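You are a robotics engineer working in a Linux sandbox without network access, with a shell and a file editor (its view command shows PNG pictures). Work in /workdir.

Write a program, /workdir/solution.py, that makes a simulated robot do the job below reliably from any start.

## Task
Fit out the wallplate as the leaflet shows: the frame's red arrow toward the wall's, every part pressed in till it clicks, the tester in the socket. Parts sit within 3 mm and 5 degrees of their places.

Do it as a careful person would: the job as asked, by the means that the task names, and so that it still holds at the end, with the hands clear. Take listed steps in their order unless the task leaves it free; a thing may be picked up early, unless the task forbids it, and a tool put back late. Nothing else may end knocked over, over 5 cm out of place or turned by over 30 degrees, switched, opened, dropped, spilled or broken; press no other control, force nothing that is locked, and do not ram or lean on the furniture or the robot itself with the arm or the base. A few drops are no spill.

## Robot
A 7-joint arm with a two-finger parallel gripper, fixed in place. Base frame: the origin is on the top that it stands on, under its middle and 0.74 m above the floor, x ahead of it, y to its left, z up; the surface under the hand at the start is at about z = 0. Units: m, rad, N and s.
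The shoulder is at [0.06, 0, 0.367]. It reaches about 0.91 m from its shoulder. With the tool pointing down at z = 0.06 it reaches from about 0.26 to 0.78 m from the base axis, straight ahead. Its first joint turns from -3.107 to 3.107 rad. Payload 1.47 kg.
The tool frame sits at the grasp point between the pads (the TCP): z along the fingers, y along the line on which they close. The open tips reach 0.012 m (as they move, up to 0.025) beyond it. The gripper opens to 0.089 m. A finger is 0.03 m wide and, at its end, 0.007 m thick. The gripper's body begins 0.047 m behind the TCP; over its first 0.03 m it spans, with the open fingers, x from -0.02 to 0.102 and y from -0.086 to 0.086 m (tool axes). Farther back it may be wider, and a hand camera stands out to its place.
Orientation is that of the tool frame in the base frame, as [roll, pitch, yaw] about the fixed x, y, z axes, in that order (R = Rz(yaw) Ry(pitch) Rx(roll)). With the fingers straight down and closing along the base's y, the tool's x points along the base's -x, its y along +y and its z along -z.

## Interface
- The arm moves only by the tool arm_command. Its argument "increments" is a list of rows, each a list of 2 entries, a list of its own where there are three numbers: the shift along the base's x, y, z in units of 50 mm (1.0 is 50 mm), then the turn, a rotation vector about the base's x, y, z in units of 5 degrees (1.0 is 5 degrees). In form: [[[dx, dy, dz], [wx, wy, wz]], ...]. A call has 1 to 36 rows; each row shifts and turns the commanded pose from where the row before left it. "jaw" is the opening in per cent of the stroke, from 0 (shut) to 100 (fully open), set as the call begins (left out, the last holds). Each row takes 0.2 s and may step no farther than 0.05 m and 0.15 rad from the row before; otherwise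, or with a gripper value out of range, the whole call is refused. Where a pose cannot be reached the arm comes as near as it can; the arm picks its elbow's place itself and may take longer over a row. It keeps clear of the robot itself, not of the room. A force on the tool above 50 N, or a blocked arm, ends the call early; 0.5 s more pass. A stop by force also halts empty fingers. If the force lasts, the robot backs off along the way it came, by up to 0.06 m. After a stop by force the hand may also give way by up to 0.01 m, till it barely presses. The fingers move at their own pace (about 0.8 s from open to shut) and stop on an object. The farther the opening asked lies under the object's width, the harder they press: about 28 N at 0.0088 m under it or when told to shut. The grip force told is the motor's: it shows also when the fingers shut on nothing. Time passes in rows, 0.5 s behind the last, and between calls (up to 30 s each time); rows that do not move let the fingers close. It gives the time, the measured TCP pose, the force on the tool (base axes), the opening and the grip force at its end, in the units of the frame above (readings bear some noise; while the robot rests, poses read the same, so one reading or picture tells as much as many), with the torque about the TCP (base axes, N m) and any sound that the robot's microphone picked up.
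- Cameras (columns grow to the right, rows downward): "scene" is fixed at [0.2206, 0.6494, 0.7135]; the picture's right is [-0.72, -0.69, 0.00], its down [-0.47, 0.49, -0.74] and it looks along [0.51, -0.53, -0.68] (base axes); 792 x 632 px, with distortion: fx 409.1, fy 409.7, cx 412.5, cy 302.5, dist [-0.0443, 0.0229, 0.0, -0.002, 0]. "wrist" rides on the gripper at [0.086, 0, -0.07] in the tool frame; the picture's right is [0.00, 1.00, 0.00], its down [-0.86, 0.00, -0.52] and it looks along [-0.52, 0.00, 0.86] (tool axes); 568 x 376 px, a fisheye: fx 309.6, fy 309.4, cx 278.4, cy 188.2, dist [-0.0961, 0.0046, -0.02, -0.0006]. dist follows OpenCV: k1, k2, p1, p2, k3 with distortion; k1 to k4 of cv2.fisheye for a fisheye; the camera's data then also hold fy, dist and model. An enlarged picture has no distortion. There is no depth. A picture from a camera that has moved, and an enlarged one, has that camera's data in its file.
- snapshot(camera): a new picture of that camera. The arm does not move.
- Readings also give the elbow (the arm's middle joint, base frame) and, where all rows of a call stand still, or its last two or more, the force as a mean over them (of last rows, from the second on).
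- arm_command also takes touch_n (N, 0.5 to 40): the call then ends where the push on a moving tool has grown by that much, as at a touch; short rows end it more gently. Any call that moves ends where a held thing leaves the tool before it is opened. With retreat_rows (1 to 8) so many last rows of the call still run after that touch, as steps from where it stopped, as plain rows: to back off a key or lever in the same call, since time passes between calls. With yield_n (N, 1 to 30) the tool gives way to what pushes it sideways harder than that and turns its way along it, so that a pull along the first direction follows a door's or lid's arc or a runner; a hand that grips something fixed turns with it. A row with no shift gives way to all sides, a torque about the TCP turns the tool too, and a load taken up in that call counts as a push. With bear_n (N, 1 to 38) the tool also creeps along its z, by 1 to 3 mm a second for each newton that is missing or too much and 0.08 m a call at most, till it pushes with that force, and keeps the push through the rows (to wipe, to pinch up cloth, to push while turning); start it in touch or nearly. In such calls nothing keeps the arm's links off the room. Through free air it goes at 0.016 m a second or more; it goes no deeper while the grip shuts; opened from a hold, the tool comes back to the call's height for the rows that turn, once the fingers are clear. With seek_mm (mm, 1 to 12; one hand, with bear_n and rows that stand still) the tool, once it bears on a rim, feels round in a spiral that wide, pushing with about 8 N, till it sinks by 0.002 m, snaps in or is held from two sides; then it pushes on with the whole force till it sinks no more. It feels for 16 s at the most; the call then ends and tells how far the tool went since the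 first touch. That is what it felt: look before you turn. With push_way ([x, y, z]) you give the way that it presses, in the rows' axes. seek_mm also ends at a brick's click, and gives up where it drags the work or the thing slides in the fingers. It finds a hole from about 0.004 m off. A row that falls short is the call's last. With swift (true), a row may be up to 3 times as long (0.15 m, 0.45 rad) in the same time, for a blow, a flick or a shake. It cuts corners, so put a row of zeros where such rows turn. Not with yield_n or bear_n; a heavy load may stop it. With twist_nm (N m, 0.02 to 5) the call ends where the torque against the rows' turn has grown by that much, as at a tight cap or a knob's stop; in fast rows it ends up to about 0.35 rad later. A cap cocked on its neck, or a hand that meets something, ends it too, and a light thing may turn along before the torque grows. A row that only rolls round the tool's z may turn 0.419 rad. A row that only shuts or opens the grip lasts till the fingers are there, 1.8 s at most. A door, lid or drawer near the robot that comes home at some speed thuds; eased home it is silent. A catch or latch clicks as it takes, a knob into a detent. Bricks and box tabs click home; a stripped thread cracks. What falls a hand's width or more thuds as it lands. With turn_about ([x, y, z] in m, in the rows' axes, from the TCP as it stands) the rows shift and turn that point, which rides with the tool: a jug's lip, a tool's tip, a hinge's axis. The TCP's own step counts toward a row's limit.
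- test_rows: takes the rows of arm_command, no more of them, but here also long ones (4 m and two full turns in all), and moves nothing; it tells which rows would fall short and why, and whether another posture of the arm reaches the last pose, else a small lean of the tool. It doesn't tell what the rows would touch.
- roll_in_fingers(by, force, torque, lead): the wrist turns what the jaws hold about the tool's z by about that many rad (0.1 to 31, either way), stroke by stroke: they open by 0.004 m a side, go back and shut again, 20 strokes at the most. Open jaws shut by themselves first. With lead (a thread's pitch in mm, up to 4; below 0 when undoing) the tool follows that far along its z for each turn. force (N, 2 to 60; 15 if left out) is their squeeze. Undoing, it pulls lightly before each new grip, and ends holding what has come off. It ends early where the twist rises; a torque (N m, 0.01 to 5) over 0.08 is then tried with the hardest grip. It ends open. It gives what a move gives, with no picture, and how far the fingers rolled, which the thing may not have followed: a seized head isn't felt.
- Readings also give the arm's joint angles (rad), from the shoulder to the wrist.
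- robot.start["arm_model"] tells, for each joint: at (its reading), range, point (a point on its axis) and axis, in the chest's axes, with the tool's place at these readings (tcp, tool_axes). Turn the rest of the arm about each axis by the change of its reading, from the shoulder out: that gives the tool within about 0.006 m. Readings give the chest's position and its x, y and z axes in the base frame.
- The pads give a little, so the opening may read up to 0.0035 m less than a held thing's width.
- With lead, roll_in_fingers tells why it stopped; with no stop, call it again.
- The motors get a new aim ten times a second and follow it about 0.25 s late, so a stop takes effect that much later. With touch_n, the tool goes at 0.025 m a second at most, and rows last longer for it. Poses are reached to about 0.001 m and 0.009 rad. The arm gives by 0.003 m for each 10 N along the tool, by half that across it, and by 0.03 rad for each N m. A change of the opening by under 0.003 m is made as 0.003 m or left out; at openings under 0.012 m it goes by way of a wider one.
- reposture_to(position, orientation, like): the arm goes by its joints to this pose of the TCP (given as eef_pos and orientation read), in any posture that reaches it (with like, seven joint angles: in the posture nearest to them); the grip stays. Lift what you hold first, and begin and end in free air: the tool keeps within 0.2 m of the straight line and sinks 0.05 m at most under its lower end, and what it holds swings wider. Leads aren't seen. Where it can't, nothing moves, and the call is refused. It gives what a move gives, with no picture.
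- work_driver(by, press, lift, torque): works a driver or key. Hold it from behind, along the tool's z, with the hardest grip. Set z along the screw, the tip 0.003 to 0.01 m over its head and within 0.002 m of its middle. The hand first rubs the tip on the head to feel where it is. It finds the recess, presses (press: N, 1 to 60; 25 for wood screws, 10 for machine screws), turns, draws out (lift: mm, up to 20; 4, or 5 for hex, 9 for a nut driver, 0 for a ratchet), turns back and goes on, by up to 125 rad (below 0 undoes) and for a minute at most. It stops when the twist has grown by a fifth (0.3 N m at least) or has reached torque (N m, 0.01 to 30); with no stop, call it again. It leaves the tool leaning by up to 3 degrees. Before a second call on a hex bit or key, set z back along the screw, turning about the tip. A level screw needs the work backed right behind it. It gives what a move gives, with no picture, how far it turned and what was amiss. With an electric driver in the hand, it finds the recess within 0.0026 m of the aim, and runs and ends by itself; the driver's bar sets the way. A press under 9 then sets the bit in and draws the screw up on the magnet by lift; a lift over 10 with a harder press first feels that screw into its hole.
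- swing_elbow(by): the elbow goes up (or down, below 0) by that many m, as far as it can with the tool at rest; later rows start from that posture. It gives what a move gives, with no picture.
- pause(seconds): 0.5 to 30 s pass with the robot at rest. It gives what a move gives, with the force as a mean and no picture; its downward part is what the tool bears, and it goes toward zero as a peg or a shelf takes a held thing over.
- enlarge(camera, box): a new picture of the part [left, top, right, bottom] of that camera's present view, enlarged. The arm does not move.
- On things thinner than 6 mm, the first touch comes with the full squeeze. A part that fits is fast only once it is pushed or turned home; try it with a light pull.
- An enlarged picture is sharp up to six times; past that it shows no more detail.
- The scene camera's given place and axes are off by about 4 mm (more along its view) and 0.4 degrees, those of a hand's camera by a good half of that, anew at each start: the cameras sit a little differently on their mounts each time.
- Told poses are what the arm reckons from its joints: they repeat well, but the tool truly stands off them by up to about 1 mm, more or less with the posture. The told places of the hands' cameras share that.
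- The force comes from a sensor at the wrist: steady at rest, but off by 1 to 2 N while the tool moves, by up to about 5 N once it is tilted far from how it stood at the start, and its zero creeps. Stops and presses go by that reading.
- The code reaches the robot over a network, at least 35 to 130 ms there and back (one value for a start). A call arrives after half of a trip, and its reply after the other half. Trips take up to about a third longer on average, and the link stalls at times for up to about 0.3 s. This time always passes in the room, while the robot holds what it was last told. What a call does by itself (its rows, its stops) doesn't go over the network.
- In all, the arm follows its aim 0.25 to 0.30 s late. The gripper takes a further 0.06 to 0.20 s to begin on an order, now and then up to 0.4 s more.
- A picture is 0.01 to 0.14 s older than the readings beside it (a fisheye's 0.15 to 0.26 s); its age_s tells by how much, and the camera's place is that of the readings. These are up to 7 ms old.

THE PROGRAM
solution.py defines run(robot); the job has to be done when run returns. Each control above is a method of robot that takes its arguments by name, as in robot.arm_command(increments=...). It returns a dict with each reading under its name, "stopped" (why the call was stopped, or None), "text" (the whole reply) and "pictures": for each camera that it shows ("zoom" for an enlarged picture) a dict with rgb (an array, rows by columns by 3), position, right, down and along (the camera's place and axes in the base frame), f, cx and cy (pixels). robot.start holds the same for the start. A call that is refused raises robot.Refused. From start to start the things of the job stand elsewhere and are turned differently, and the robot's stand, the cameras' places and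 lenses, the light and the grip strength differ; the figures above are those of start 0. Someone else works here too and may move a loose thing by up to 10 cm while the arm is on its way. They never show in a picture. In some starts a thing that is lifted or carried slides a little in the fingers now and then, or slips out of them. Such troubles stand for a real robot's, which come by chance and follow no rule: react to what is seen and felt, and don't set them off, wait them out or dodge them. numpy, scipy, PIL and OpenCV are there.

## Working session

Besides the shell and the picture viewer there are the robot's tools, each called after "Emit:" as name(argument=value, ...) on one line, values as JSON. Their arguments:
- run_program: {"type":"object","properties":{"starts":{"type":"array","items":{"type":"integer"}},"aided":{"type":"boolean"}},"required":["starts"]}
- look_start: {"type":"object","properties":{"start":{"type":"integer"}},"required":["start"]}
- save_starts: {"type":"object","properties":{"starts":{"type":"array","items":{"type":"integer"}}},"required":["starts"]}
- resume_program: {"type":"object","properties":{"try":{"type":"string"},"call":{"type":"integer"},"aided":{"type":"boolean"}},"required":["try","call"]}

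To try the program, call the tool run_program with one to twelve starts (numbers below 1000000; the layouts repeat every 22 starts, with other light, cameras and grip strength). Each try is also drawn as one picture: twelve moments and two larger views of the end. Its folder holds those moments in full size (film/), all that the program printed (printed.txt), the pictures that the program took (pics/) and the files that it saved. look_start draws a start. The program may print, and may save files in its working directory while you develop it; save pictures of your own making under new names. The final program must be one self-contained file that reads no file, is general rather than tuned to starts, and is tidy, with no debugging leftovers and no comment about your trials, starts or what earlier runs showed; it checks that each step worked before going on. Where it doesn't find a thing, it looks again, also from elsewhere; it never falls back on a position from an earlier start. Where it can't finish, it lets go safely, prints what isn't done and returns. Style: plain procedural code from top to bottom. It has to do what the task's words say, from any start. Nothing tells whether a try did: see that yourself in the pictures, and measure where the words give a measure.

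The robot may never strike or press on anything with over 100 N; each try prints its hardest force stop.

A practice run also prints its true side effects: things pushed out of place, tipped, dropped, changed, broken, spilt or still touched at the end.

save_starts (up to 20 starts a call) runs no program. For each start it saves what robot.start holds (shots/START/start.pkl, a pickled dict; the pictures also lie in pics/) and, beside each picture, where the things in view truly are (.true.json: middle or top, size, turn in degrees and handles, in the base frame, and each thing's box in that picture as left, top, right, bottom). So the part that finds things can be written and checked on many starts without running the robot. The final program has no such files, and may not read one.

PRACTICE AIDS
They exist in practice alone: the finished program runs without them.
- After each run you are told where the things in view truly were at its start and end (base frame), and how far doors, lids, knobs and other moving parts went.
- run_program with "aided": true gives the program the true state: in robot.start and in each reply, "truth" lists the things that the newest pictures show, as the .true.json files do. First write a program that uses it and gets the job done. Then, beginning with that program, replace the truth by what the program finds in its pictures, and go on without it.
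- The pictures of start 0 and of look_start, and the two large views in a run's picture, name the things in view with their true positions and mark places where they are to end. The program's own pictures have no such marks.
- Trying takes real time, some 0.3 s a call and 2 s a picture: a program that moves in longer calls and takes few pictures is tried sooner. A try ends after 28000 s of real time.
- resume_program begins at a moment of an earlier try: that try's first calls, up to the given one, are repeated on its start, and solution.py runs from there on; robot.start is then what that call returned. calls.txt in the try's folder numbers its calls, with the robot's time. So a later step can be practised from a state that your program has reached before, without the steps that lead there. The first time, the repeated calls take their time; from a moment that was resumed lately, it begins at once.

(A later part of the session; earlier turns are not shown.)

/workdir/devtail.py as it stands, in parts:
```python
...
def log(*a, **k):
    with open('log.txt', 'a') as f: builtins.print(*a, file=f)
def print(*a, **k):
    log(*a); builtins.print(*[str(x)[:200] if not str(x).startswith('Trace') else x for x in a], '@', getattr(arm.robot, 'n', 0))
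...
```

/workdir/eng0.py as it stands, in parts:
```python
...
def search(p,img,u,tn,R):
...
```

Emit:
run_program(starts=[88,89,90,91,92,93,94,95,96,97,98,99])

```text
start 88: the program ran to its end; ended at 1038 s after 701 calls; force stops 0; side effects: none; picture: runs/027_start88/film.png
truly, at the start (base frame, m): grey support frame middle [0.365, 0.366, 0.006], turned 55.0 degrees; white switch module middle [0.636, 0.323, 0.011], turned 151.0 degrees; white switch module middle [0.276, 0.04, 0.011], turned -78.0 degrees; blue dimmer module middle [0.567, 0.091, 0.012], turned -8.0 degrees; yellow bell push module middle [0.678, 0.219, 0.011], turned 82.0 degrees; black aerial module middle [0.539, 0.566, 0.012], turned -22.0 degrees; red socket module middle [0.328, 0.244, 0.011], turned 116.0 degrees; white cover plate middle [0.384, -0.144, 0.006], turned -81.0 degrees; white dimmer knob middle [0.376, 0.048, 0.008], turned 77.0 degrees; orange socket tester middle [0.277, 0.179, 0.011], turned -176.0 degrees
truly, at the end (base frame, m): white switch module middle [0.53, 0.184, 0.048], turned 45.0 degrees; white switch module middle [0.477, 0.166, 0.048], turned 45.0 degrees; blue dimmer module middle [0.494, 0.149, 0.054], turned 45.0 degrees; yellow bell push module middle [0.513, 0.202, 0.049], turned 45.0 degrees; black aerial module middle [0.495, 0.219, 0.053], turned 45.0 degrees; red socket module middle [0.46, 0.184, 0.048], turned -135.0 degrees; white cover plate middle [0.495, 0.184, 0.058], turned 45.0 degrees; white dimmer knob middle [0.494, 0.149, 0.073], turned 77.0 degrees; orange socket tester middle [0.46, 0.184, 0.069], turned -135.0 degrees; leaflet middle [0.709, -0.02, 0.133], turned -137.0 degrees; pressure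 gauge middle [0.202, -0.117, 0.023], turned -135.0 degrees
The wallplate is fitted out. @ 700
END call 701 t 1038 cpu 67 @ 701

start 89: the program ran to its end; ended at 1306 s after 819 calls; force stops 0; side effects: none; picture: runs/027_start89/film.png
truly, at the start (base frame, m): grey support frame middle [0.723, 0.287, 0.006], turned -140.0 degrees; white switch module middle [0.497, 0.341, 0.011], turned 164.0 degrees; white switch module middle [0.385, 0.199, 0.011], turned -57.0 degrees; blue dimmer module middle [0.281, 0.219, 0.012], turned 117.0 degrees; yellow bell push module middle [0.655, 0.388, 0.011], turned 62.0 degrees; black aerial module middle [0.423, 0.26, 0.012], turned -6.0 degrees; red socket module middle [0.52, 0.514, 0.011], turned 96.0 degrees; white cover plate middle [0.463, -0.02, 0.006], turned -7.0 degrees; white dimmer knob middle [0.288, -0.026, 0.008], turned 3.0 degrees; orange socket tester middle [0.664, 0.119, 0.011], turned 116.0 degrees
truly, at the end (base frame, m): grey support frame middle [0.566, 0.184, 0.049], turned -135.0 degrees; white switch module middle [0.601, 0.185, 0.048], turned 45.0 degrees; white switch module middle [0.548, 0.166, 0.048], turned 45.0 degrees; blue dimmer module middle [0.565, 0.149, 0.054], turned 45.0 degrees; yellow bell push module middle [0.583, 0.202, 0.049], turned 45.0 degrees; black aerial module middle [0.566, 0.219, 0.053], turned 45.0 degrees; red socket module middle [0.531, 0.184, 0.048], turned -135.0 degrees; white cover plate middle [0.566, 0.184, 0.058], turned 45.0 degrees; white dimmer knob middle [0.565, 0.149, 0.073], turned 90.0 degrees; orange socket tester middle [0.531, 0.184, 0.069], turned -135.0 degrees; leaflet middle [0.73, -0.064, 0.133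], turned -138.0 degrees; pressure gauge middle [0.272, -0.117, 0.023], turned -135.0 degrees
Trouble with the yellow part: the fingers did not close on the yellow part as they should. @ 213
The wallplate is fitted out. @ 818
END call 819 t 1306 cpu 91 @ 819

start 90: the program ran to its end; ended at 1128 s after 750 calls; force stops 0; side effects: none; picture: runs/027_start90/film.png
truly, at the start (base frame, m): grey support frame middle [0.62, 0.236, 0.006], turned -12.0 degrees; white switch module middle [0.288, 0.211, 0.011], turned 81.0 degrees; white switch module middle [0.248, 0.255, 0.011], turned 49.0 degrees; blue dimmer module middle [0.368, -0.045, 0.012], turned 27.0 degrees; yellow bell push module middle [0.518, 0.387, 0.011], turned 101.0 degrees; black aerial module middle [0.529, 0.035, 0.012], turned -105.0 degrees; red socket module middle [0.333, 0.348, 0.011], turned -138.0 degrees; white cover plate middle [0.303, -0.149, 0.006], turned 48.0 degrees; white dimmer knob middle [0.206, 0.109, 0.008], turned 27.0 degrees; orange socket tester middle [0.258, -0.016, 0.011], turned -173.0 degrees; leaflet middle [0.644, -0.079, 0.133], turned -132.0 degrees; pressure gauge middle [0.131, -0.187, 0.023], turned -135.0 degrees
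truly, at the end (base frame, m): grey support frame middle [0.424, 0.113, 0.049], turned -135.0 degrees; white switch module middle [0.407, 0.096, 0.048], turned 45.0 degrees; white switch module middle [0.459, 0.114, 0.048], turned -135.0 degrees; blue dimmer module middle [0.424, 0.078, 0.054], turned 45.0 degrees; yellow bell push module middle [0.442, 0.131, 0.049], turned -135.0 degrees; black aerial module middle [0.425, 0.148, 0.053], turned -135.0 degrees; red socket module middle [0.389, 0.113, 0.048], turned -135.0 degrees; white cover plate middle [0.424, 0.113, 0.058], turned 45.0 degrees; white dimmer knob middle [0.424, 0.078, 0.073], turned 155.0 degrees; orange socket tester middle [0.389, 0.113, 0.069], turned -135.0 degrees; leaflet middle [0.644, -0.079, 0.133], turned -132.0 degrees; pressure gauge middle [0.131, -0.187, 0.023], turned -135.0 degrees
The wallplate is fitted out. @ 749
END call 750 t 1128 cpu 66 @ 750

start 91: the program ran to its end; ended at 1196 s after 815 calls; force stops 0; side effects: none; picture: runs/027_start91/film.png
truly, at the start (base frame, m): grey support frame middle [0.651, -0.278, 0.006], turned 15.0 degrees; white switch module middle [0.589, -0.401, 0.011], turned 61.0 degrees; white switch module middle [0.406, -0.41, 0.011], turned -102.0 degrees; blue dimmer module middle [0.336, -0.185, 0.012], turned 109.0 degrees; yellow bell push module middle [0.659, -0.149, 0.011], turned -28.0 degrees; black aerial module middle [0.565, -0.114, 0.012], turned -156.0 degrees; red socket module middle [0.77, -0.389, 0.011], turned -108.0 degrees; white cover plate middle [0.21, -0.369, 0.006], turned -82.0 degrees; white dimmer knob middle [0.2, -0.125, 0.008], turned -107.0 degrees; orange socket tester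 middle [0.478, -0.289, 0.015], turned -108.0 degrees
truly, at the end (base frame, m): grey support frame middle [0.48, -0.27, 0.049], turned 180.0 degrees; white switch module middle [0.505, -0.295, 0.048], turned 0.0 degrees; white switch module middle [0.455, -0.27, 0.048], turned 0.0 degrees; blue dimmer module middle [0.455, -0.294, 0.054], turned 0.0 degrees; yellow bell push module middle [0.505, -0.27, 0.049], turned 0.0 degrees; black aerial module middle [0.505, -0.246, 0.053], turned 0.0 degrees; red socket module middle [0.455, -0.246, 0.048], turned -180.0 degrees; white cover plate middle [0.48, -0.27, 0.058], turned 0.0 degrees; white dimmer knob middle [0.455, -0.294, 0.073], turned -66.0 degrees; orange socket tester middle [0.455, -0.246, 0.069], turned -180.0 degrees; leaflet middle [0.48, -0.564, 0.133], turned 180.0 degrees
The wallplate is fitted out. @ 814
END call 815 t 1196 cpu 85 @ 815

start 92: the program ran to its end; ended at 1328 s after 911 calls; force stops 0; side effects: none; picture: runs/027_start92/film.png
truly, at the start (base frame, m): grey support frame middle [0.69, 0.291, 0.006], turned -127.0 degrees; white switch module middle [0.645, 0.087, 0.011], turned 177.0 degrees; white switch module middle [0.389, -0.072, 0.011], turned 85.0 degrees; blue dimmer module middle [0.456, -0.032, 0.012], turned -84.0 degrees; yellow bell push module middle [0.818, 0.312, 0.011], turned 54.0 degrees; black aerial module middle [0.584, 0.444, 0.012], turned 114.0 degrees; red socket module middle [0.493, 0.362, 0.011], turned -27.0 degrees; white cover plate middle [0.387, 0.314, 0.006], turned -37.0 degrees; white dimmer knob middle [0.416, 0.025, 0.008], turned 22.0 degrees; orange socket tester middle [0.32, 0.137, 0.011], turned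 22.0 degrees
truly, at the end (base frame, m): white switch module middle [0.565, 0.149, 0.048], turned 45.0 degrees; white switch module middle [0.513, 0.131, 0.048], turned 45.0 degrees; blue dimmer module middle [0.53, 0.114, 0.054], turned 45.0 degrees; yellow bell push module middle [0.548, 0.166, 0.049], turned 45.0 degrees; black aerial module middle [0.531, 0.184, 0.053], turned 45.0 degrees; red socket module middle [0.495, 0.148, 0.048], turned -136.0 degrees; white cover plate middle [0.53, 0.149, 0.058], turned -136.0 degrees; white dimmer knob middle [0.53, 0.114, 0.073], turned 67.0 degrees; orange socket tester middle [0.495, 0.148, 0.069], turned -136.0 degrees; leaflet middle [0.751, -0.048, 0.133], turned -135.0 degrees; pressure gauge middle [0.237, -0.152, 0.023], turned -135.0 degrees
Trouble with the white part: the fingers did not close on the white part as they should. @ 368
The wallplate is fitted out. @ 910
END call 911 t 1328 cpu 103 @ 911

start 93: the program ran to its end; ended at 1557 s after 1028 calls; force stops 1, the hardest at 50 N; side effects: none; picture: runs/027_start93/film.png
truly, at the start (base frame, m): grey support frame middle [0.694, 0.255, 0.006], turned -54.0 degrees; white switch module middle [0.6, 0.37, 0.011], turned 167.0 degrees; white switch module middle [0.419, 0.237, 0.011], turned -13.0 degrees; blue dimmer module middle [0.192, 0.18, 0.012], turned -5.0 degrees; yellow bell push module middle [0.519, 0.255, 0.011], turned 141.0 degrees; black aerial module middle [0.483, 0.432, 0.012], turned -166.0 degrees; red socket module middle [0.557, 0.496, 0.011], turned -83.0 degrees; white cover plate middle [0.387, -0.107, 0.006], turned -41.0 degrees; white dimmer knob middle [0.607, 0.015, 0.008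], turned 97.0 degrees; orange socket tester middle [0.314, -0.018, 0.011], turned -16.0 degrees; leaflet middle [0.668, -0.14, 0.133], turned -135.0 degrees
truly, at the end (base frame, m): grey support frame middle [0.495, 0.113, 0.049], turned -135.0 degrees; white switch module middle [0.53, 0.114, 0.048], turned 46.0 degrees; white switch module middle [0.477, 0.096, 0.048], turned 45.0 degrees; blue dimmer module middle [0.494, 0.078, 0.054], turned 45.0 degrees; yellow bell push module middle [0.513, 0.131, 0.049], turned 45.0 degrees; black aerial module middle [0.495, 0.148, 0.053], turned 45.0 degrees; red socket module middle [0.46, 0.113, 0.048], turned -135.0 degrees; white cover plate middle [0.495, 0.113, 0.058], turned 44.0 degrees; white dimmer knob middle [0.494, 0.078, 0.073], turned 98.0 degrees; orange socket tester middle [0.46, 0.113, 0.069], turned -135.0 degrees; leaflet middle [0.668, -0.14, 0.133], turned -135.0 degrees; pressure gauge middle [0.202, -0.187, 0.023], turned -135.0 degrees; blue adaptor middle [0.255, -0.254, 0.021], turned -135.0 degrees
Trouble with the black part: the fingers did not close on the black part as they should. @ 126
The wallplate is fitted out. @ 1027
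END call 1028 t 1557 cpu 103 @ 1028

start 94: the program ran to its end; ended at 1577 s after 1115 calls; force stops 0; side effects: none; picture: runs/027_start94/film.png
truly, at the start (base frame, m): grey support frame middle [0.684, 0.371, 0.006], turned 144.0 degrees; white switch module middle [0.648, 0.056, 0.011], turned -6.0 degrees; white switch module middle [0.231, -0.011, 0.011], turned 122.0 degrees; blue dimmer module middle [0.383, 0.232, 0.012], turned -75.0 degrees; yellow bell push module middle [0.824, 0.273, 0.011], turned -71.0 degrees; black aerial module middle [0.477, 0.361, 0.012], turned -85.0 degrees; red socket module middle [0.583, 0.312, 0.011], turned 178.0 degrees; white cover plate middle [0.453, -0.037, 0.006], turned -117.0 degrees; white dimmer knob middle [0.323, -0.08, 0.008], turned -53.0 degrees; orange socket tester middle [0.316, 0.065, 0.011], turned 176.0 degrees; leaflet middle [0.734, -0.061, 0.133], turned -136.0 degrees; pressure gauge middle [0.237, -0.152, 0.023], turned -135.0 degrees; blue adaptor middle [0.29, -0.219, 0.021], turned -135.0 degrees
truly, at the end (base frame, m): white switch module middle [0.565, 0.149, 0.048], turned 45.0 degrees; white switch module middle [0.513, 0.131, 0.048], turned 45.0 degrees; blue dimmer module middle [0.53, 0.114, 0.054], turned 45.0 degrees; yellow bell push module middle [0.548, 0.166, 0.049], turned 45.0 degrees; black aerial module middle [0.531, 0.184, 0.053], turned 45.0 degrees; red socket module middle [0.495, 0.148, 0.048], turned -135.0 degrees; white cover plate middle [0.53, 0.149, 0.058], turned -135.0 degrees; white dimmer knob middle [0.53, 0.114, 0.073], turned -40.0 degrees; orange socket tester middle [0.495, 0.148, 0.069], turned -135.0 degrees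; leaflet middle [0.734, -0.061, 0.133], turned -136.0 degrees; pressure gauge middle [0.237, -0.152, 0.023], turned -135.0 degrees
Trouble with the frame part: the fingers did not close on the frame part as they should. @ 96
Trouble with the white part: the white part slipped out of the fingers. @ 377
Trouble with the white part: the white part slipped out of the fingers. @ 590
Trouble with the tester part: the tester part slipped out of the fingers. @ 840
The wallplate is fitted out. @ 1114
END call 1115 t 1577 cpu 116 @ 1115

start 95: the program ran to its end; ended at 1326 s after 855 calls; force stops 0; side effects: none; picture: runs/027_start95/film.png
truly, at the start (base frame, m): grey support frame middle [0.684, 0.297, 0.006], turned -141.0 degrees; white switch module middle [0.534, 0.557, 0.011], turned -163.0 degrees; white switch module middle [0.287, 0.128, 0.011], turned -98.0 degrees; blue dimmer module middle [0.357, 0.233, 0.012], turned -128.0 degrees; yellow bell push module middle [0.663, 0.43, 0.011], turned 133.0 degrees; black aerial module middle [0.547, 0.442, 0.012], turned -129.0 degrees; red socket module middle [0.651, 0.135, 0.011], turned 0.0 degrees; white cover plate middle [0.409, -0.026, 0.006], turned -110.0 degrees; white dimmer knob middle [0.358, -0.158, 0.008], turned 180.0 degrees; orange socket tester middle [0.421, 0.302, 0.011], turned 127.0 degrees
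truly, at the end (base frame, m): white switch module middle [0.477, 0.166, 0.048], turned -135.0 degrees; white switch module middle [0.53, 0.184, 0.048], turned 45.0 degrees; blue dimmer module middle [0.494, 0.149, 0.054], turned 45.0 degrees; yellow bell push module middle [0.513, 0.202, 0.049], turned 46.0 degrees; black aerial module middle [0.495, 0.219, 0.053], turned -135.0 degrees; red socket module middle [0.46, 0.184, 0.048], turned -135.0 degrees; white cover plate middle [0.495, 0.184, 0.058], turned -135.0 degrees; white dimmer knob middle [0.494, 0.149, 0.073], turned -142.0 degrees; orange socket tester middle [0.46, 0.184, 0.069], turned -135.0 degrees; leaflet middle [0.703, -0.024, 0.133], turned -135.0 degrees; pressure gauge middle [0.202, -0.117, 0.023], turned -135.0 degrees
Trouble with the cover part: the cover part slipped out of the fingers. @ 652
The wallplate is fitted out. @ 854
END call 855 t 1326 cpu 93 @ 855

start 96: the program ran to its end; ended at 1347 s after 935 calls; force stops 0; side effects: none; picture: runs/027_start96/film.png
truly, at the start (base frame, m): grey support frame middle [0.774, 0.251, 0.006], turned -49.0 degrees; white switch module middle [0.742, 0.373, 0.011], turned 167.0 degrees; white switch module middle [0.508, 0.037, 0.011], turned -29.0 degrees; blue dimmer module middle [0.45, 0.317, 0.012], turned -53.0 degrees; yellow bell push module middle [0.644, 0.289, 0.011], turned -52.0 degrees; black aerial module middle [0.641, 0.386, 0.012], turned -60.0 degrees; red socket module middle [0.406, 0.376, 0.011], turned 108.0 degrees; white cover plate middle [0.402, -0.079, 0.006], turned 146.0 degrees; white dimmer knob middle [0.387, 0.094, 0.008], turned -75.0 degrees; orange socket tester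 middle [0.38, 0.213, 0.011], turned -59.0 degrees
truly, at the end (base frame, m): white switch module middle [0.601, 0.184, 0.048], turned 45.0 degrees; white switch module middle [0.548, 0.166, 0.048], turned 45.0 degrees; blue dimmer module middle [0.565, 0.149, 0.054], turned 45.0 degrees; yellow bell push module middle [0.583, 0.202, 0.049], turned -135.0 degrees; black aerial module middle [0.566, 0.219, 0.053], turned 46.0 degrees; red socket module middle [0.531, 0.184, 0.048], turned -135.0 degrees; white cover plate middle [0.566, 0.184, 0.058], turned -135.0 degrees; white dimmer knob middle [0.565, 0.149, 0.073], turned -161.0 degrees; orange socket tester middle [0.531, 0.184, 0.069], turned -135.0 degrees; leaflet middle [0.791, -0.002, 0.133], turned -136.0 degrees; pressure gauge middle [0.272, -0.117, 0.023], turned -135.0 degrees
Trouble with the white part: the white part slipped out of the fingers. @ 456
The wallplate is fitted out. @ 934
END call 935 t 1347 cpu 90 @ 935

start 97: the program ran to its end; ended at 1196 s after 769 calls; force stops 0; side effects: none; picture: runs/027_start97/film.png
truly, at the start (base frame, m): grey support frame middle [0.359, 0.228, 0.006], turned -18.0 degrees; white switch module middle [0.547, 0.426, 0.011], turned 83.0 degrees; white switch module middle [0.571, 0.031, 0.011], turned 147.0 degrees; blue dimmer module middle [0.274, 0.106, 0.012], turned 89.0 degrees; yellow bell push module middle [0.621, 0.244, 0.011], turned 129.0 degrees; black aerial module middle [0.698, 0.207, 0.012], turned -168.0 degrees; red socket module middle [0.668, 0.082, 0.011], turned 11.0 degrees; white cover plate middle [0.374, -0.156, 0.006], turned -48.0 degrees; white dimmer knob middle [0.565, -0.048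, 0.008], turned 51.0 degrees; orange socket tester middle [0.399, -0.009, 0.011], turned -122.0 degrees; blue adaptor middle [0.255, -0.254, 0.021], turned -135.0 degrees; pressure gauge middle [0.202, -0.187, 0.023], turned -135.0 degrees; long brown pipe middle [0.202, -0.308, 0.043], turned -135.0 degrees; short brown pipe middle [0.149, -0.254, 0.026], turned -135.0 degrees; white test cap middle [0.127, -0.134, 0.013], turned -135.0 degrees; orange strainer washer middle [0.099, -0.205, 0.008], turned -135.0 degrees
truly, at the end (base frame, m): white switch module middle [0.477, 0.096, 0.048], turned 45.0 degrees; white switch module middle [0.53, 0.114, 0.048], turned 45.0 degrees; blue dimmer module middle [0.495, 0.078, 0.054], turned 45.0 degrees; yellow bell push module middle [0.513, 0.131, 0.049], turned 45.0 degrees; black aerial module middle [0.495, 0.148, 0.053], turned 45.0 degrees; red socket module middle [0.46, 0.113, 0.048], turned -135.0 degrees; white cover plate middle [0.495, 0.113, 0.058], turned 45.0 degrees; white dimmer knob middle [0.495, 0.078, 0.073], turned -176.0 degrees; orange socket tester middle [0.46, 0.113, 0.069], turned -135.0 degrees; leaflet middle [0.703, -0.094, 0.133], turned -135.0 degrees; pressure gauge middle [0.202, -0.187, 0.023], turned -135.0 degrees; blue adaptor middle [0.255, -0.254, 0.021], turned -135.0 degrees
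The wallplate is fitted out. @ 768
END call 769 t 1196 cpu 67 @ 769

start 98: the program ran to its end; ended at 1117 s after 752 calls; force stops 0; side effects: none; picture: runs/027_start98/film.png
truly, at the start (base frame, m): grey support frame middle [0.591, -0.333, 0.006], turned -158.0 degrees; white switch module middle [0.643, -0.067, 0.011], turned -161.0 degrees; white switch module middle [0.197, -0.146, 0.011], turned -140.0 degrees; blue dimmer module middle [0.347, -0.391, 0.012], turned 99.0 degrees; yellow bell push module middle [0.707, -0.399, 0.011], turned 20.0 degrees; black aerial module middle [0.467, -0.16, 0.012], turned 22.0 degrees; red socket module middle [0.314, -0.116, 0.011], turned 54.0 degrees; white cover plate middle [0.114, -0.379, 0.006], turned 86.0 degrees; white dimmer knob middle [0.235, -0.279, 0.008], turned 83.0 degrees; orange socket tester middle [0.413, -0.062, 0.011], turned -4.0 degrees
truly, at the end (base frame, m): grey support frame middle [0.38, -0.27, 0.049], turned 180.0 degrees; white switch module middle [0.355, -0.27, 0.048], turned 180.0 degrees; white switch module middle [0.405, -0.295, 0.048], turned 0.0 degrees; blue dimmer module middle [0.355, -0.294, 0.054], turned 0.0 degrees; yellow bell push module middle [0.405, -0.27, 0.049], turned 0.0 degrees; black aerial module middle [0.405, -0.246, 0.053], turned 0.0 degrees; red socket module middle [0.355, -0.246, 0.048], turned 180.0 degrees; white cover plate middle [0.38, -0.27, 0.058], turned 180.0 degrees; white dimmer knob middle [0.355, -0.294, 0.073], turned 79.0 degrees; orange socket tester middle [0.355, -0.246, 0.069], turned 180.0 degrees; leaflet middle [0.409, -0.546, 0.133], turned 178.0 degrees; pressure gauge middle [-0.04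, -0.275, 0.023], turned 180.0 degrees
The wallplate is fitted out. @ 751
END call 752 t 1117 cpu 69 @ 752

start 99: the program ran to its end; ended at 1963 s after 1373 calls; force stops 0; side effects: none; picture: runs/027_start99/film.png
truly, at the start (base frame, m): grey support frame middle [0.553, 0.316, 0.006], turned 39.0 degrees; white switch module middle [0.717, 0.284, 0.011], turned 156.0 degrees; white switch module middle [0.267, 0.155, 0.011], turned -30.0 degrees; blue dimmer module middle [0.335, 0.05, 0.012], turned -93.0 degrees; yellow bell push module middle [0.686, 0.186, 0.011], turned -29.0 degrees; black aerial module middle [0.592, 0.048, 0.012], turned 33.0 degrees; red socket module middle [0.754, 0.217, 0.011], turned -178.0 degrees; white cover plate middle [0.41, -0.137, 0.006], turned -34.0 degrees; white dimmer knob middle [0.372, -0.02, 0.008], turned 42.0 degrees; orange socket tester middle [0.47, 0.103, 0.015], turned -144.0 degrees; leaflet middle [0.707, -0.104, 0.133], turned -135.0 degrees; blue adaptor middle [0.255, -0.254, 0.021], turned -135.0 degrees; pressure gauge middle [0.202, -0.187, 0.023], turned -135.0 degrees; long brown pipe middle [0.202, -0.308, 0.043], turned -135.0 degrees; white test cap middle [0.127, -0.134, 0.013], turned -135.0 degrees; short brown pipe middle [0.149, -0.254, 0.026], turned -135.0 degrees
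truly, at the end (base frame, m): white switch module middle [0.53, 0.114, 0.048], turned -135.0 degrees; white switch module middle [0.477, 0.096, 0.048], turned 45.0 degrees; blue dimmer module middle [0.494, 0.078, 0.054], turned -135.0 degrees; yellow bell push module middle [0.513, 0.131, 0.049], turned 44.0 degrees; black aerial module middle [0.495, 0.148, 0.053], turned 45.0 degrees; red socket module middle [0.46, 0.113, 0.048], turned -135.0 degrees; white cover plate middle [0.495, 0.113, 0.058], turned 45.0 degrees; white dimmer knob middle [0.494, 0.078, 0.073], turned 82.0 degrees; orange socket tester middle [0.46, 0.113, 0.069], turned -135.0 degrees; leaflet middle [0.707, -0.104, 0.133], turned -135.0 degrees; pressure gauge middle [0.202, -0.187, 0.023], turned -135.0 degrees
Trouble with the frame part: the frame part has slid in the fingers. @ 211
Trouble with the white part: the white part slipped out of the fingers. @ 539
Trouble with the red part: the red part slipped out of the fingers. @ 737
Trouble with the red part: the red part slipped out of the fingers. @ 845
Trouble with the red part: the red part slipped out of the fingers. @ 928
The wallplate is fitted out. @ 1372
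END call 1373 t 1963 cpu 198 @ 1373
```

```bash
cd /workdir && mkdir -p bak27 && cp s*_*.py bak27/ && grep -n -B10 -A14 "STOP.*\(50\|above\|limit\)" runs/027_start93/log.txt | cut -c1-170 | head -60
```

```text
182-  identify cover cover 0.82 [ 387.5 -106.9   11. ] [  0.  -0. 139.] 1
183-  cost 1.5
184-  move True 1.5 lean 0 0 gap 22.2 [495. 113.  64.]
185-  last 0.8 [-0.5 -0.7 -0. ]
186-  picked 6.0 of 6.2 [0.7 0.6 0. ] bias [ 0.2 -0.4  0.1] [ 0.4 -0.3  0.2] 0.61
187-  hold 0.78 [0.5 0.4 0.2] [-0.1  0.  -0. ]
188-  touch [-1.1  0.3 11.2]
189-  eased [-1.1  0.3 11.2]
190-  down 6.9
191-  push 20 [-1.   1.4 31.5] 0
192:    STOP 700 arm_command stopped in row 8: the force on the tool passed its limit at 50 N (the readings are from after the stop); the commanded pose is now the measur
193-  push 20 [-0.9  2.8 33.2] 0
194-  push 30 [-7.7  6.5 30.2] 0
195-  push 38 [-7.5  6.4 28.3] 0
196-    STOP 703 arm_command stopped in row 5: the held thing left the tool; the commanded pose is now the measured one
197-  survey 8
198-  identify cover cover 0.0 [366.6 -65.   11. ] [  0.  -0. 138.] 1
199-  strange [0.09]
200-  identify cover cover 0.08 [486.5 121.4 142.1] [19. -5. 45.] 4
201-  identify cover cover 0.51 [500.7 115.1  69.2] [  -0.   -1. -135.] 4
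202-  cost 6.6
203-  move False 6.6 lean 45 44 gap 34.9 [470. 395.  11.]
204-  last 0.57 [-0.6 -1.5  0. ]
205-  identify cover cover 0.54 [500.  113.6  69.2] [  -0.   -1. -135.] 1
206-  picked 25.2 of 24.9 [ 0.7 -0.3  0.1] bias [ 0.4 -0.3 -0.4] [ 0.1 -2.1 -1. ] 0.53
```

```bash
cd /workdir && for d in runs/027_*; do echo -n "${d:14}: "; awk '/STEP 8/{f=1} /STEP 9/{f=0} f' $d/log.txt | grep -E "touch|seek|push|eased|down|Trouble" | grep -v STOP | sed -E 's/\[ *[-0-9.]+ +[-0-9.]+ +([-0-9.]+) *\]/\1/' | cut -c1-60 | tr '\n' ';' | sed 's/  */ /g'; echo; done; grep -h -E "HEARD|strayed|REFUSED" runs/027_*/log.txt | awk '{print $1,$3,$4}' | sort | uniq -c; sed -i 's/02\[0-6\]/027/' t50.py; python3 t50.py
```

```text
88:  touch 18.8; seek 6.1; eased 6.1; down 6.8; push 20 73.8 1;
89:  touch 14.8; push 8 47.8 0; eased 6.3; down 7.8; push 20 73.4 1;
90:  touch 16.9; push 8 55. 0; push 11 48.6 0; eased 6.3; down 6.3; push 20 73.9 1;
91:  touch 17.3; seek 10.4; push 8 47.1 0; eased 4.7; down 7.8; push 20 73.6 1;
92:  touch 14.3; push 8 47.4 0; eased 6.5; down 8.1; push 20 73.9 1;
93:  touch 14.1; push 8 45.7 0; eased 5.4; down 7.0; push 20 73.7 1;
94: Trouble with the tester part: the tester part slipped out of; touch 14.1; push 8 47.5 0; eased 7.5; down 9.7; push 20 73.8 1;
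95:  touch 14.; push 8 47.9 0; eased 6.2; down 7.2; push 20 74. 1;
96:  touch 14.6; push 8 46.6 0; eased 6.4; down 7.2; push 20 74. 1;
97:  touch 15.; push 8 49.1 0; eased 8.2; down 7.8; push 20 74.1 1;
98:  touch 14.5; push 8 48.3 0; eased 7.3; down 8.0; push 20 73.8 1;
99:  touch 15.5; push 8 48.1 0; eased 7.4; down 9.1; push 20 74.6 1;
      1 HEARD arm_command pop
      1 HEARD reposture_to thud
     11 REFUSED reposture_to it
      1 strayed 0.4 -0.2
      1 strayed 0.5 -0.1
      1 strayed 0.5 0.1
      1 strayed 0.6 -0.1
      1 strayed 0.6 -0.2
      1 strayed 0.8 0.2
027_start94 white arm_co hold len 6 s 0.0 off 23 z 22.0
027_start94 white repost picked len 445 s 0.98 off 1 z 68.5
027_start94 tester repost picked len 211 s 0.0 off 2 z 11.1
027_start95 cover arm_co picked len 227 s 0.01 off 1 z 11.0
027_start96 white ? STOP len 375 s 1.0 off 242 z 11.8
027_start99 white arm_co picked len 76 s 0.0 off 258 z 11.8
027_start99 red arm_co hold len 1 s 0.0 off 68 z 11.9
027_start99 red repost picked len 239 s 0.61 off 183 z 11.9
027_start99 red repost picked len 231 s 0.0 off 53 z 11.9
```

```bash
cd /workdir && python3 - <<'E'
import glob,re,collections
first=collections.Counter()
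for f in sorted(glob.glob('runs/02[0-7]_*/log.txt')):
    L=[l for l in open(f).read().split('\n') if 'STOP' not in l or 'limit' in l];kind=None
    for i,l in enumerate(L[:-2]):
        if l.startswith('STEP'): kind=l.split()[2]
        if l.startswith('  down') and '[' not in l:
            seq=[]
            for m in L[i+1:i+8]:
                if m.startswith('  push'): seq.append(m.split()[1]+re.search(r'\[.*\]',m).group(0).replace('  ',' ')+m.split()[-1])
                elif 'limit' in m: seq.append('LIMIT')
                elif 'HEARD' in m: seq.append(m.split()[-1])
                else: break
            if len(seq)==1 and seq[0][-1]!='0': first[kind]+=1
            else: print(f[5:-8],kind,'prev',L[i-1].strip()[:26],l.strip(),' '.join(seq))
print(first)
E
for d in runs/02[567]_*; do awk '/STEP 7/{f=1} /STEP 8/{f=0} f' $d/log.txt | grep -E "^  (eased|down)" | head -2 | tr '\n' ' ' | sed 's/eased//; s/down//; s/  */ /g'; echo -n "|"; done; echo; sed -n 207,240p runs/027_start93/log.txt | grep -v STOP | cut -c1-110
```

```text
020_start11 frame prev box tester None [ 25.  -11 down 0.0 
020_start11 cover prev touch [ 0.2 -0.7  9.9] down 7.0 20[-2.1 5.3 27.4]0 20[-2.8 3.8 23.3]1
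020_start12 cover prev touch [ 0.2  0.5 11.3] down 6.1 20[-1. -0.6 30.8]0 20[-0.8 1.5 25. ]1
020_start13 tester prev eased [-0.1 -0.2 14.1] down 15.7 20[ 23.8 -26.5 82.5]0 20[ 24.8 -22.9 73.8]1
021_start10 cover prev touch [ 0.7  0.4 10.4] down 7.2 20[-2.1 -0.7 32.7]0 20[-2.2 1.3 22.2]1
021_start11 frame prev box tester None [ 25.  -11 down 0.1 
021_start3 frame prev box tester None [  2.   18 down -1.0 
024_start1 cover prev identify cover cover 0.55  down 6.7 20[-4.  2.4 28.4]0 20[-1.6 2.3 23.9]1
024_start43 tester prev eased [ 0.5 -0.4 14.6] down 17.0 20[ 22.1 -23.1 88. ]0 20[ 23.9 -26.6 74.7]1
024_start7 cover prev touch [ 0.  -0.1 10.6] down 6.7 20[-2.6 4.7 29.7]0 20[-2.4 2.4 26.9]1
024_start8 cover prev touch [ 0.1 -1.  10.2] down 6.3 20[-2.2 5.8 28.3]0 20[-1.8 1. 22.9]1
024_start8 tester prev eased [-0.3  0.1 13.2] down 15.5 20[ 21.2 -23.2 86.8]0 20[ 21.4 -25.7 79. ]0 30[ 21.9 -26.2 74. ]1
025_start47 cover prev touch [-0.3  0.9 10.5] down 6.7 20[-1.3 -1.3 29.9]0 20[-0.7 0.5 21.3]1
025_start50 cover prev touch [0.2 0.1 9.8] down 6.8 20[-2.2 -3.3 27.7]0 20[-0.3 2.6 21.6]1
025_start58 tester prev eased [-1.4  0.  17.7] down 15.9 20[ 21.8 -23.  88.9]0 20[ 21.9 -24.2 88.2]0 30[ 19.2 -23.5 88.3]0 38[ 16.7 -23.3 88.1]0
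025_start58 tester prev eased [-0.6 -0.1 16.5] down -0.7 20[ 20.9 -24.3 36.3]0 20[ 21.5 -24.6 36.3]0 30[ 21.1 -24.6 36.3]0 38[ 20.8 -24.6 36.2]0
025_start59 cover prev touch [-0.4  0.4 11.3] down 7.6 20[-2.4 -3.5 29.8]0 20[-1.6 0.4 25.6]1
026_start65 cover prev eased [-0.4  0.3 10.5] down 7.1 20[-1.8 -1.5 27. ]0 20[-1.8 0.6 25. ]1
026_start68 cover prev eased [-0.8  0.6 11.3] down 6.6 20[-1. -2.3 30.5]0 20[-1.4 2.1 22.6]1
026_start75 tester prev eased [-0.2 -0.4 15. ] down 15.4 20[ 21.4 -22.3 87.4]0 20[ 21.2 -28.2 76.9]0 30[ 19. -31.5 66.1]0 38[ 16.1 -33.4 61.1]0 pop
026_start75 tester prev HEARD 724 arm_command pop, down 2.3 snap 20[-0.9 1.2 21.6]2 pop
026_start75 tester prev HEARD 734 arm_command pop down 0.0 20[22.9 30.3 35.6]0 20[24.4 29.4 35.7]0 30[20.6 29.6 35.5]0 38[20.2 29.6 35.4]0 LIMIT
026_start75 tester prev margin 41 down 15.7 20[ 21.1 -23.3 87.1]0 20[ 22.2 -22.1 87.3]0 30[ 20.5 -21.7 87.3]0 38[ 20.1 -21.6 86.7]0
026_start75 tester prev push 20 [-0.9  0.9 24.3] 1 down 0.3 20[21.3 30. 35.5]0 20[22.3 29.1 35.3]0 30[21.6 29.1 35.7]0 38[21.6 29.1 35.7]0
026_start75 tester prev push 38 [21.6 29.1 35.7] 0 down -0.6 20[24.4 4.9 35.3]0 20[22.  5. 34.9]0 30[21.  5.2 35.3]0 38[20.6 5.2 35.2]0
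026_start75 tester prev push 38 [20.6  5.2 35.2] 0 down 27.1 
026_start75 tester prev down 27.1 down -0.3 20[-27.8 30.  35.5]0 20[-28.1 28.5 35.3]0 30[-29.  28.5 35.5]0 38[-29.4 28.5 35.4]0
026_start75 tester prev push 38 [-29.4  28.5  35.4 down -0.3 20[-27.7  5.6 35.1]0 20[-28.  4.8 35.2]0 30[-29.  4.9 35.4]0 38[-29.9  4.6 35. ]0
026_start75 tester prev push 38 [-29.9   4.6  35.  down 0.2 20[-28.3 -19.  35.2]0 20[-27.7 -19.4 35.5]0 30[-28.1 -19.4 35.4]0 38[-28.4 -19.4 35.3]0
026_start75 tester prev push 38 [-28.4 -19.4  35.3 down 8.6 
026_start75 tester prev strange [] down -0.5 20[ 23.5 -24.2 35.7]0 20[ 23.4 -22.3 35.4]0 30[ 22.8 -22.1 35.3]0 38[ 22.7 -22.2 35.2]0
026_start75 tester prev push 38 [ 22.7 -22.2  35.2 down 0.5 20[-0.9 2.2 24.3]0 20[-1.9 2.6 24.8]0 30[-1.4 2.6 21.9]0 38[-1.4 2.7 21.4]0
026_start75 tester prev push 38 [-1.4  2.7 21.4] 0 down -0.1 20[21.2 30.7 35.5]0 20[22.3 30.5 35.9]0 30[21.7 30.5 35.7]0 38[20.9 30.3 35.7]0
026_start75 tester prev push 38 [20.9 30.3 35.7] 0 down 0.2 20[22.4 5.7 35.1]0 20[22.5 5.2 34.9]0 30[22.8 5.3 35.4]0 38[20.6 5.2 35.6]0
026_start75 tester prev push 38 [20.6  5.2 35.6] 0 down -0.4 20[ 22. -19.1 35. ]0 20[ 22.2 -18.4 35.3]0 30[ 21.7 -18.4 35.3]0 38[ 21.5 -18.4 35. ]0
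026_start75 tester prev push 38 [ 21.5 -18.4  35.  down -0.0 20[-27.9 30.5 35.6]0 20[-28.5 29.7 35.5]0 30[-30.3 29.8 35.7]0 38[-30.7 29.9 35.6]0
026_start75 tester prev push 38 [-30.7  29.9  35.6 down -0.4 20[-28.6  5.8 35.3]0 20[-28.3  5.7 35.3]0 30[-29.7  5.7 35.5]0 38[-30.1  5.7 35.4]0
026_start75 tester prev push 38 [-30.1   5.7  35.4 down -0.2 20[-27.9 -18.8 35.7]0 20[-28.8 -18.8 34.7]0 30[-29.5 -18.5 34.9]0 38[-30.2 -18.6 34.7]0
026_start75 tester prev push 38 [-30.2 -18.6  34.7 down 8.3 
026_start75 tester prev strange [] down -1.4 20[ 24.6 -23.7 35.8]0 20[ 22.6 -22.3 35.6]0 30[ 22.3 -22.3 35.5]0 38[ 22.6 -22.2 35.5]0
026_start75 tester prev push 38 [ 22.6 -22.2  35.5 down 0.2 20[-0.9 2.4 25.1]0 20[ 0.1 1.3 24.9]0 30[ 0.1 2.4 23.7]0 38[-0.4 1.8 21.2]0
026_start75 tester prev push 38 [-0.4  1.8 21.2] 0 down 0.4 20[21.1 29.4 35.8]0 20[22. 29.5 35.7]0 30[21.3 29.5 35.6]0 38[21.1 29.4 35.6]0
026_start75 tester prev push 38 [21.1 29.4 35.6] 0 down -0.3 20[22.3 5.5 35.2]0 20[22.8 4.9 35.1]0 30[21.  5. 35.2]0 38[20.6 5.1 35.1]0
026_start75 tester prev push 38 [20.6  5.1 35.1] 0 down -0.1 20[ 22.4 -18.7 35.3]0 20[ 22.6 -19.8 35.4]0 30[ 22.3 -19.8 35.3]0 38[ 22. -19.8 35.2]0
026_start75 tester prev push 38 [ 22.  -19.8  35.2 down -0.2 20[-27.8 30.  35.5]0 20[-28.6 29.  35.4]0 30[-30.1 29.3 35.5]0 38[-30.9 29.4 35.4]0
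026_start75 tester prev push 38 [-30.9  29.4  35.4 down -0.5 20[-28.7  5.9 35.7]0 20[-27.2  5.  35.7]0 30[-28.9  5.  32.8]0 38[-29.7  4.9 35.5]0
026_start75 tester prev push 38 [-29.7   4.9  35.5 down 0.0 20[-27.9 -19.2 35.6]0 20[-29.7 -19.8 35.1]0 30[-29.8 -19.8 35. ]0 38[-30.3 -19.7 34.8]0
026_start75 tester prev push 38 [-30.3 -19.7  34.8 down 8.4 
026_start75 tester prev strange [] down -0.6 20[ 24.3 -24.5 35.9]0 20[ 25.5 -25.1 35.8]0 30[ 23.7 -24.9 35.4]0 38[ 23.5 -24.9 35.4]0
026_start75 tester prev push 38 [ 23.5 -24.9  35.4 down -0.1 20[-0.9 0.9 22. ]0 20[-0.5 1.9 25.2]0 30[-0.7 2.6 22.3]0 38[-0.7 2.9 21.6]0
026_start75 tester prev push 38 [-0.7  2.9 21.6] 0 down -0.4 20[22. 30.1 35.9]0 20[22.1 28.7 35.3]0 30[20.4 28.9 35.7]0 38[19.7 28.9 35.6]0
026_start75 tester prev push 38 [19.7 28.9 35.6] 0 down -0.4 20[22.4 4.5 35.1]0 20[22.5 4.9 35.4]0 30[21.6 5. 35.4]0 38[20.8 4.9 35.4]0
026_start75 tester prev push 38 [20.8  4.9 35.4] 0 down -0.2 20[ 22.2 -18.2 35.5]0 20[ 22.4 -19.4 35.5]0 30[ 21.9 -19.3 35.4]0 38[ 21.8 -19.1 35.2]0
026_start75 tester prev push 38 [ 21.8 -19.1  35.2 down 0.2 20[-28.7 30.7 34.9]0 20[-28.4 29.5 35.7]0 30[-29.  29.6 35.6]0 38[-29.4 29.4 35.6]0
026_start75 tester prev push 38 [-29.4  29.4  35.6 down -0.3 20[-27.7  5.4 35.5]0 20[-27.5  5.8 35.4]0 30[-28.2  5.8 35.3]0 38[-28.6  5.7 35.4]0
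026_start75 tester prev push 38 [-28.6   5.7  35.4 down -0.4 20[-27.7 -18.8 35.3]0 20[-27.9 -19.  35.1]0 30[-29. -18.9 35.6]0 38[-29.3 -18.9 35.5]0
026_start75 tester prev push 38 [-29.3 -18.9  35.5 down 8.6 
026_start75 tester prev strange [] down -2.0 20[ 24.3 -24.1 35.5]0 20[ 25.4 -25.  35.8]0 30[ 22.1 -24.8 35.5]0 38[ 20.9 -24.6 35.5]0
026_start75 tester prev push 38 [ 20.9 -24.6  35.5 down 0.7 20[ 0.1 1.7 24.6]0 20[ 0.4 2.7 24.3]0 30[-0.4 3.1 23.6]0 38[-0.4 3. 21.1]0
026_start75 tester prev push 38 [-0.4  3.  21.1] 0 down 0.8 20[21.8 30.3 35.9]0 20[21.6 29.6 35.1]0 30[21.3 29.7 35.6]0 38[21.1 29.7 35.5]0
026_start75 tester prev push 38 [21.1 29.7 35.5] 0 down 0.3 20[22.9 5.5 35.2]0 20[22.8 5.2 34.9]0 30[21.4 5.5 33.8]0 38[20.7 5.3 34.7]0
026_start75 tester prev push 38 [20.7  5.3 34.7] 0 down 0.4 20[ 22.7 -18.4 35.6]0 20[ 21.9 -19.  35.7]0 30[ 21.6 -18.9 35.2]0 38[ 21.3 -18.9 35.1]0
026_start75 tester prev push 38 [ 21.3 -18.9  35.1 down 0.2 20[-28.6 30.2 35.1]0 20[-27.2 29.  35.3]0 30[-29.  29.3 35.6]0 38[-29.3 29.3 35.5]0
026_start75 tester prev push 38 [-29.3  29.3  35.5 down 0.1 20[-27.7  6.3 35.1]0 20[-27.7  5.6 35.5]0 30[-29.  5.8 35.5]0 38[-30.1  5.8 35.4]0
026_start75 tester prev push 38 [-30.1   5.8  35.4 down 0.4 20[-27.9 -18.2 35. ]0 20[-27. -19.4 35.7]0 30[-28.7 -19.4 35.2]0 38[-29. -19.3 35.4]0
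026_start75 tester prev push 38 [-29.  -19.3  35.4 down 8.3 
026_start75 tester prev strange [] down -0.3 20[ 23.8 -24.1 35.6]0 20[ 25.1 -24.4 35.8]0 30[ 20.3 -24.3 35.6]0 38[ 19.7 -24.1 35.6]0
026_start75 tester prev push 38 [ 19.7 -24.1  35.6 down 0.4 20[-1.7 2.3 25. ]0 20[-1.3 1.4 24.3]0 30[-1.4 2.1 21.7]0 38[-1.3 2.4 21.4]0
026_start75 tester prev push 38 [-1.3  2.4 21.4] 0 down 0.4 20[21.1 30.2 35.4]0 20[22.2 29.3 35.9]0 30[21.8 29.4 35.8]0 38[21.5 29.3 35.7]0
026_start75 tester prev push 38 [21.5 29.3 35.7] 0 down 0.2 20[22.4 5.3 35.1]0 20[23.  5.9 35.6]0 30[21.  5.9 35.2]0 38[20.3 6.2 34.9]0
026_start75 tester prev push 38 [20.3  6.2 34.9] 0 down -0.3 20[ 21.9 -18.7 35.3]0 20[ 24.2 -20.3 35.4]0 30[ 21.9 -20.1 35.4]0 38[ 21.7 -20.1 35.3]0
026_start75 tester prev push 38 [ 21.7 -20.1  35.3 down 0.1 20[-28.2 29.2 35.3]0 20[-27.9 28.3 35.3]0 30[-29.6 28.7 35.3]0 38[-30.3 28.8 35.5]0
026_start75 tester prev push 38 [-30.3  28.8  35.5 down -0.2 20[-27.5  5.4 35.4]0 20[-27.7  4.9 35.2]0 30[-28.9  4.9 35.1]0 38[-29.7  4.9 35. ]0
026_start75 tester prev push 38 [-29.7   4.9  35.  down 0.2 20[-28.3 -19.4 35.3]0 20[-28.5 -20.  35.4]0 30[-29.9 -20.2 35.4]0 38[-30.2 -20.  35.4]0
026_start75 tester prev push 38 [-30.2 -20.   35.4 down 8.6 
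026_start75 tester prev strange [] down -1.2 20[ 24.4 -23.7 35.6]0 20[ 23.7 -22.3 35.5]0 LIMIT 30[ 23. -22.  35.6]0 38[ 18. -20.8 35.3]0
026_start75 tester prev push 38 [ 18.  -20.8  35.3 down 0.1 20[-0.3 2.6 25.1]0 20[ 0.2 2.1 24.2]0 30[ 0.  3.1 23.3]0 38[-0.  2.6 21.3]0
026_start75 tester prev push 38 [-0.   2.6 21.3] 0 down 0.2 20[22.3 30.2 35.3]0 20[22.6 29.9 35.6]0 30[21.2 29.7 35.6]0 38[20.9 29.7 35.5]0
026_start75 tester prev push 38 [20.9 29.7 35.5] 0 down 0.2 20[22.5 5.2 35.4]0 20[22.2 5.4 35.6]0 30[21.1 5.6 35.5]0 38[20.9 5.5 35.4]0
026_start75 tester prev push 38 [20.9  5.5 35.4] 0 down 0.1 20[ 22.2 -18.3 35.4]0 20[ 22.9 -19.5 35.6]0 30[ 22.4 -19.5 35.4]0 38[ 21.9 -19.5 35.3]0
026_start75 tester prev push 38 [ 21.9 -19.5  35.3 down 0.2 20[-28.1 30.1 35.5]0 20[-28.3 27.6 35.1]0 30[-29.7 28.1 35.5]0 38[-30.2 28.1 35.4]0
026_start75 tester prev push 38 [-30.2  28.1  35.4 down -0.2 20[-28.2  5.8 35.3]0 20[-28.1  4.8 34.8]0 30[-28.8  4.9 35.6]0 38[-29.2  4.9 35.5]0
026_start75 tester prev push 38 [-29.2   4.9  35.5 down -0.4 20[-27.8 -18.9 35.3]0 20[-28.6 -18.9 34.9]0 30[-29.3 -18.9 35.3]0 38[-29.5 -19.2 35. ]0
026_start75 tester prev push 38 [-29.5 -19.2  35.  down 8.9 
026_start75 tester prev strange [] down -0.9 20[ 24.3 -23.5 35.7]0 20[ 25. -24.7 35.6]0 LIMIT 30[ 24.4 -24.2 35.9]0 38[ 18.1 -23.5 35.6]0
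026_start75 tester prev push 38 [ 18.1 -23.5  35.6 down 0.6 20[-1.2 3.2 26.5]0 20[-0.1 2.5 25.2]0 30[-0.1 2.9 22.3]0 38[-0.  3.8 22.4]0
026_start75 tester prev push 38 [-0.   3.8 22.4] 0 down 0.1 20[23. 29.6 35.5]0 20[22.5 29. 35.2]0 30[23.9 28.6 35.9]0 38[20.5 28.9 35.5]0
026_start75 tester prev push 38 [20.5 28.9 35.5] 0 down -0.2 20[22.2 4.9 35. ]0 20[20.8 4.9 35.2]0 30[19.2 5.1 35.2]0 38[18.8 5.1 35.1]0
026_start75 tester prev push 38 [18.8  5.1 35.1] 0 down 0.3 20[ 24.4 -19.6 35.4]0 20[ 22. -19.4 34.8]0 30[ 22. -19.1 35.3]0 38[ 21.5 -19.  35.2]0
026_start75 tester prev push 38 [ 21.5 -19.   35.2 down 0.2 20[-27.8 29.8 35.2]0 20[-28.8 28.7 35.3]0 30[-28.  29.  35.6]0 38[-29.9 29.3 35.5]0
026_start75 tester prev push 38 [-29.9  29.3  35.5 down -0.1 20[-28.  4.9 35.5]0 20[-27.7  5.2 35.6]0 30[-28.1  5.2 35.5]0 38[-28.5  5.4 35.6]0
026_start75 tester prev push 38 [-28.5   5.4  35.6 down 0.3 20[-28. -19.2 35.2]0 20[-28.6 -19.  35. ]0 30[-28.5 -19.  35.5]0 38[-28.9 -18.9 35.4]0
026_start75 tester prev push 38 [-28.9 -18.9  35.4 down 8.4 
026_start75 tester prev strange [] down -1.4 20[ 22.1 -24.4 35.7]0 20[ 22.7 -24.3 35.4]0 30[ 21. -24.5 35.3]0 38[ 19.9 -24.5 35.6]0
026_start75 tester prev push 38 [ 19.9 -24.5  35.6 down 0.2 20[-1.  2.3 25. ]0 20[ 0.3 1.4 24.8]0 30[-0.4 2.1 25.5]0 38[-0.7 2.4 22.6]0
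026_start75 tester prev push 38 [-0.7  2.4 22.6] 0 down 0.6 20[22.4 30.3 35.8]0 20[22.2 28.6 35.2]0 30[22.1 28.7 35.7]0 38[18.5 28.9 35.5]0
026_start75 tester prev push 38 [18.5 28.9 35.5] 0 down -0.4 20[22.  5. 35.4]0 20[22.7 5.1 35.1]0 30[21.5 5. 35.5]0 38[21.  5.2 35.3]0
026_start75 tester prev push 38 [21.   5.2 35.3] 0 down -0.2 20[ 21.6 -18.8 35.4]0 20[ 22.2 -19.6 35.4]0 30[ 21.6 -19.6 35.3]0 38[ 21.2 -19.9 35.1]0
026_start75 tester prev push 38 [ 21.2 -19.9  35.1 down -0.6 20[-28.  29.6 35.6]0 20[-27.9 29.2 35.4]0 30[-28.9 29.  35.7]0 38[-29.3 29.  35.6]0
026_start75 tester prev push 38 [-29.3  29.   35.6 down -0.7 20[-28.7  5.6 35.2]0 20[-28.  5.5 35.3]0 30[-28.8  5.5 35.4]0 38[-28.5  5.5 35.7]0
026_start75 tester prev push 38 [-28.5   5.5  35.7 down 0.3 20[-28.3 -19.  35.5]0 20[-28.4 -19.4 35.1]0 30[-28.8 -19.3 35. ]0 38[-29.7 -19.3 35. ]0
026_start75 tester prev push 38 [-29.7 -19.3  35.  down 8.6 
026_start83 cover prev eased [ 1.4 -0.9 10.9] down 6.4 20[-2.8 4.2 25.9]0 20[-0.1 1.4 23.1]1
027_start93 cover prev eased [-1.1  0.3 11.2] down 6.9 20[-1.  1.4 31.5]0 LIMIT 20[-0.9 2.8 33.2]0 30[-7.7 6.5 30.2]0 38[-7.5 6.4 28.3]0
027_start93 cover prev eased [-0.2 -0.3 10.7] down 6.4 20[-1.4 6.6 28.7]0 20[-1.8 0.2 25.9]0 30[-1.8 1.5 25. ]0 38[-1.8 1.5 25. ]0
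027_start93 cover prev identify cover cover 0.42  down 7.2 20[-3.4 2.7 24.5]0 20[-1.8 3. 26.3]1
Counter({'tester': 57, 'cover': 50, 'red': 3, 'yellow': 2, 'frame': 2, 'white': 1, 'knob': 1})
 1.3 | 6.7 | 6.8 | 2.8 | 2.3 | 1.9 | 1.9 | 7.6 || 1.7 | 2.2 || [ 0.5 -0.1 11. ] 1.8 | [-0.4 0.3 10.5] 7.1 | [ 0.2 -0. 10.2] 1.7 | [-0.8 0.6 11.3] 6.6 || [ 0.3 0.2 10.3] 1.8 | [0. 0.1 9.6] 1.8 | [-0.3 -0.5 10. ] 1.1 | [-0.2 0.7 10.6] 1.2 | [-0.2 -0.6 10.4] 1.3 | [ 0.3 -0.1 10.1] 2.3 | [ 1.4 -0.9 10.9] 6.4 | [ 0.4 -0.4 10.2] 2.3 | [ 0.6 -0.2 9.7] 1.2 | [ 0.1 -0.4 9.6] 2.6 | [ 0.3 -0.5 10.9] 0.8 | [ 0.1 -0.3 10.4] 6.3 | [-1.1 0.3 11.2] 6.9 | [-0. -0.3 9.5] 1.4 | [-0.4 -0.8 10.8] 2.3 | [-0.6 -0.4 10.4] 6.0 | [ 0.2 0.3 11.1] 2.6 | [-0.3 0.4 11.8] 1.6 | [ 0. -0.4 11. ] 2.9 |
  hold 0.77 [ 1.1  0.  -0.2] [-0.2  1.6  0.1]
  set [ 1.  -0.4  2.5]
  identify cover cover 0.86 [468.8 397.   11. ] [  0.  -0. 121.] 1
  cost 0.5
  move True 0.5 lean 0 0 gap 22.2 [495. 113.  64.]
  last 0.73 [ 0.3  0.2 -0. ]
  picked 6.0 of 6.2 [-0.2 -0.5 -0.3] bias [-0.3 -0.1  0.6] [ 0.1 -0.3 -0.1] 0.54
  hold 0.75 [ 0.4 -0.2  0. ] [ 0.3 -0.1  0. ]
  touch [-0.2 -0.3 10.7]
  eased [-0.2 -0.3 10.7]
  down 6.4
  push 20 [-1.4  6.6 28.7] 0
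  push 20 [-1.8  0.2 25.9] 0
  push 30 [-1.8  1.5 25. ] 0
  push 38 [-1.8  1.5 25. ] 0
  survey 8
  identify cover cover 0.0 [426.8 400.5  11. ] [ 0.  0. 98.] 1
  identify cover cover 0.0 [444.  373.9  11. ] [ 0.  0. 87.] 2
  strange [0.102 0.063]
  identify cover cover 0.42 [492.4 114.5  66.4] [-3. -2. 45.] 4
  down 7.2
  push 20 [-3.4  2.7 24.5] 0
  push 20 [-1.8  3.  26.3] 1
STEP 8 tester call 887 t 1344 cpu 94
  identify tester tester 0.81 [317.6  -6.3  11.1] [ 89. -12. -12.] 1
  margin 12
  margin 16
  margin 23
  cost 2.4
  move False 2.4 lean 15 15 gap 54 [379. 276.  11.]
  last 0.87 [0.1 0.5 0. ]
```

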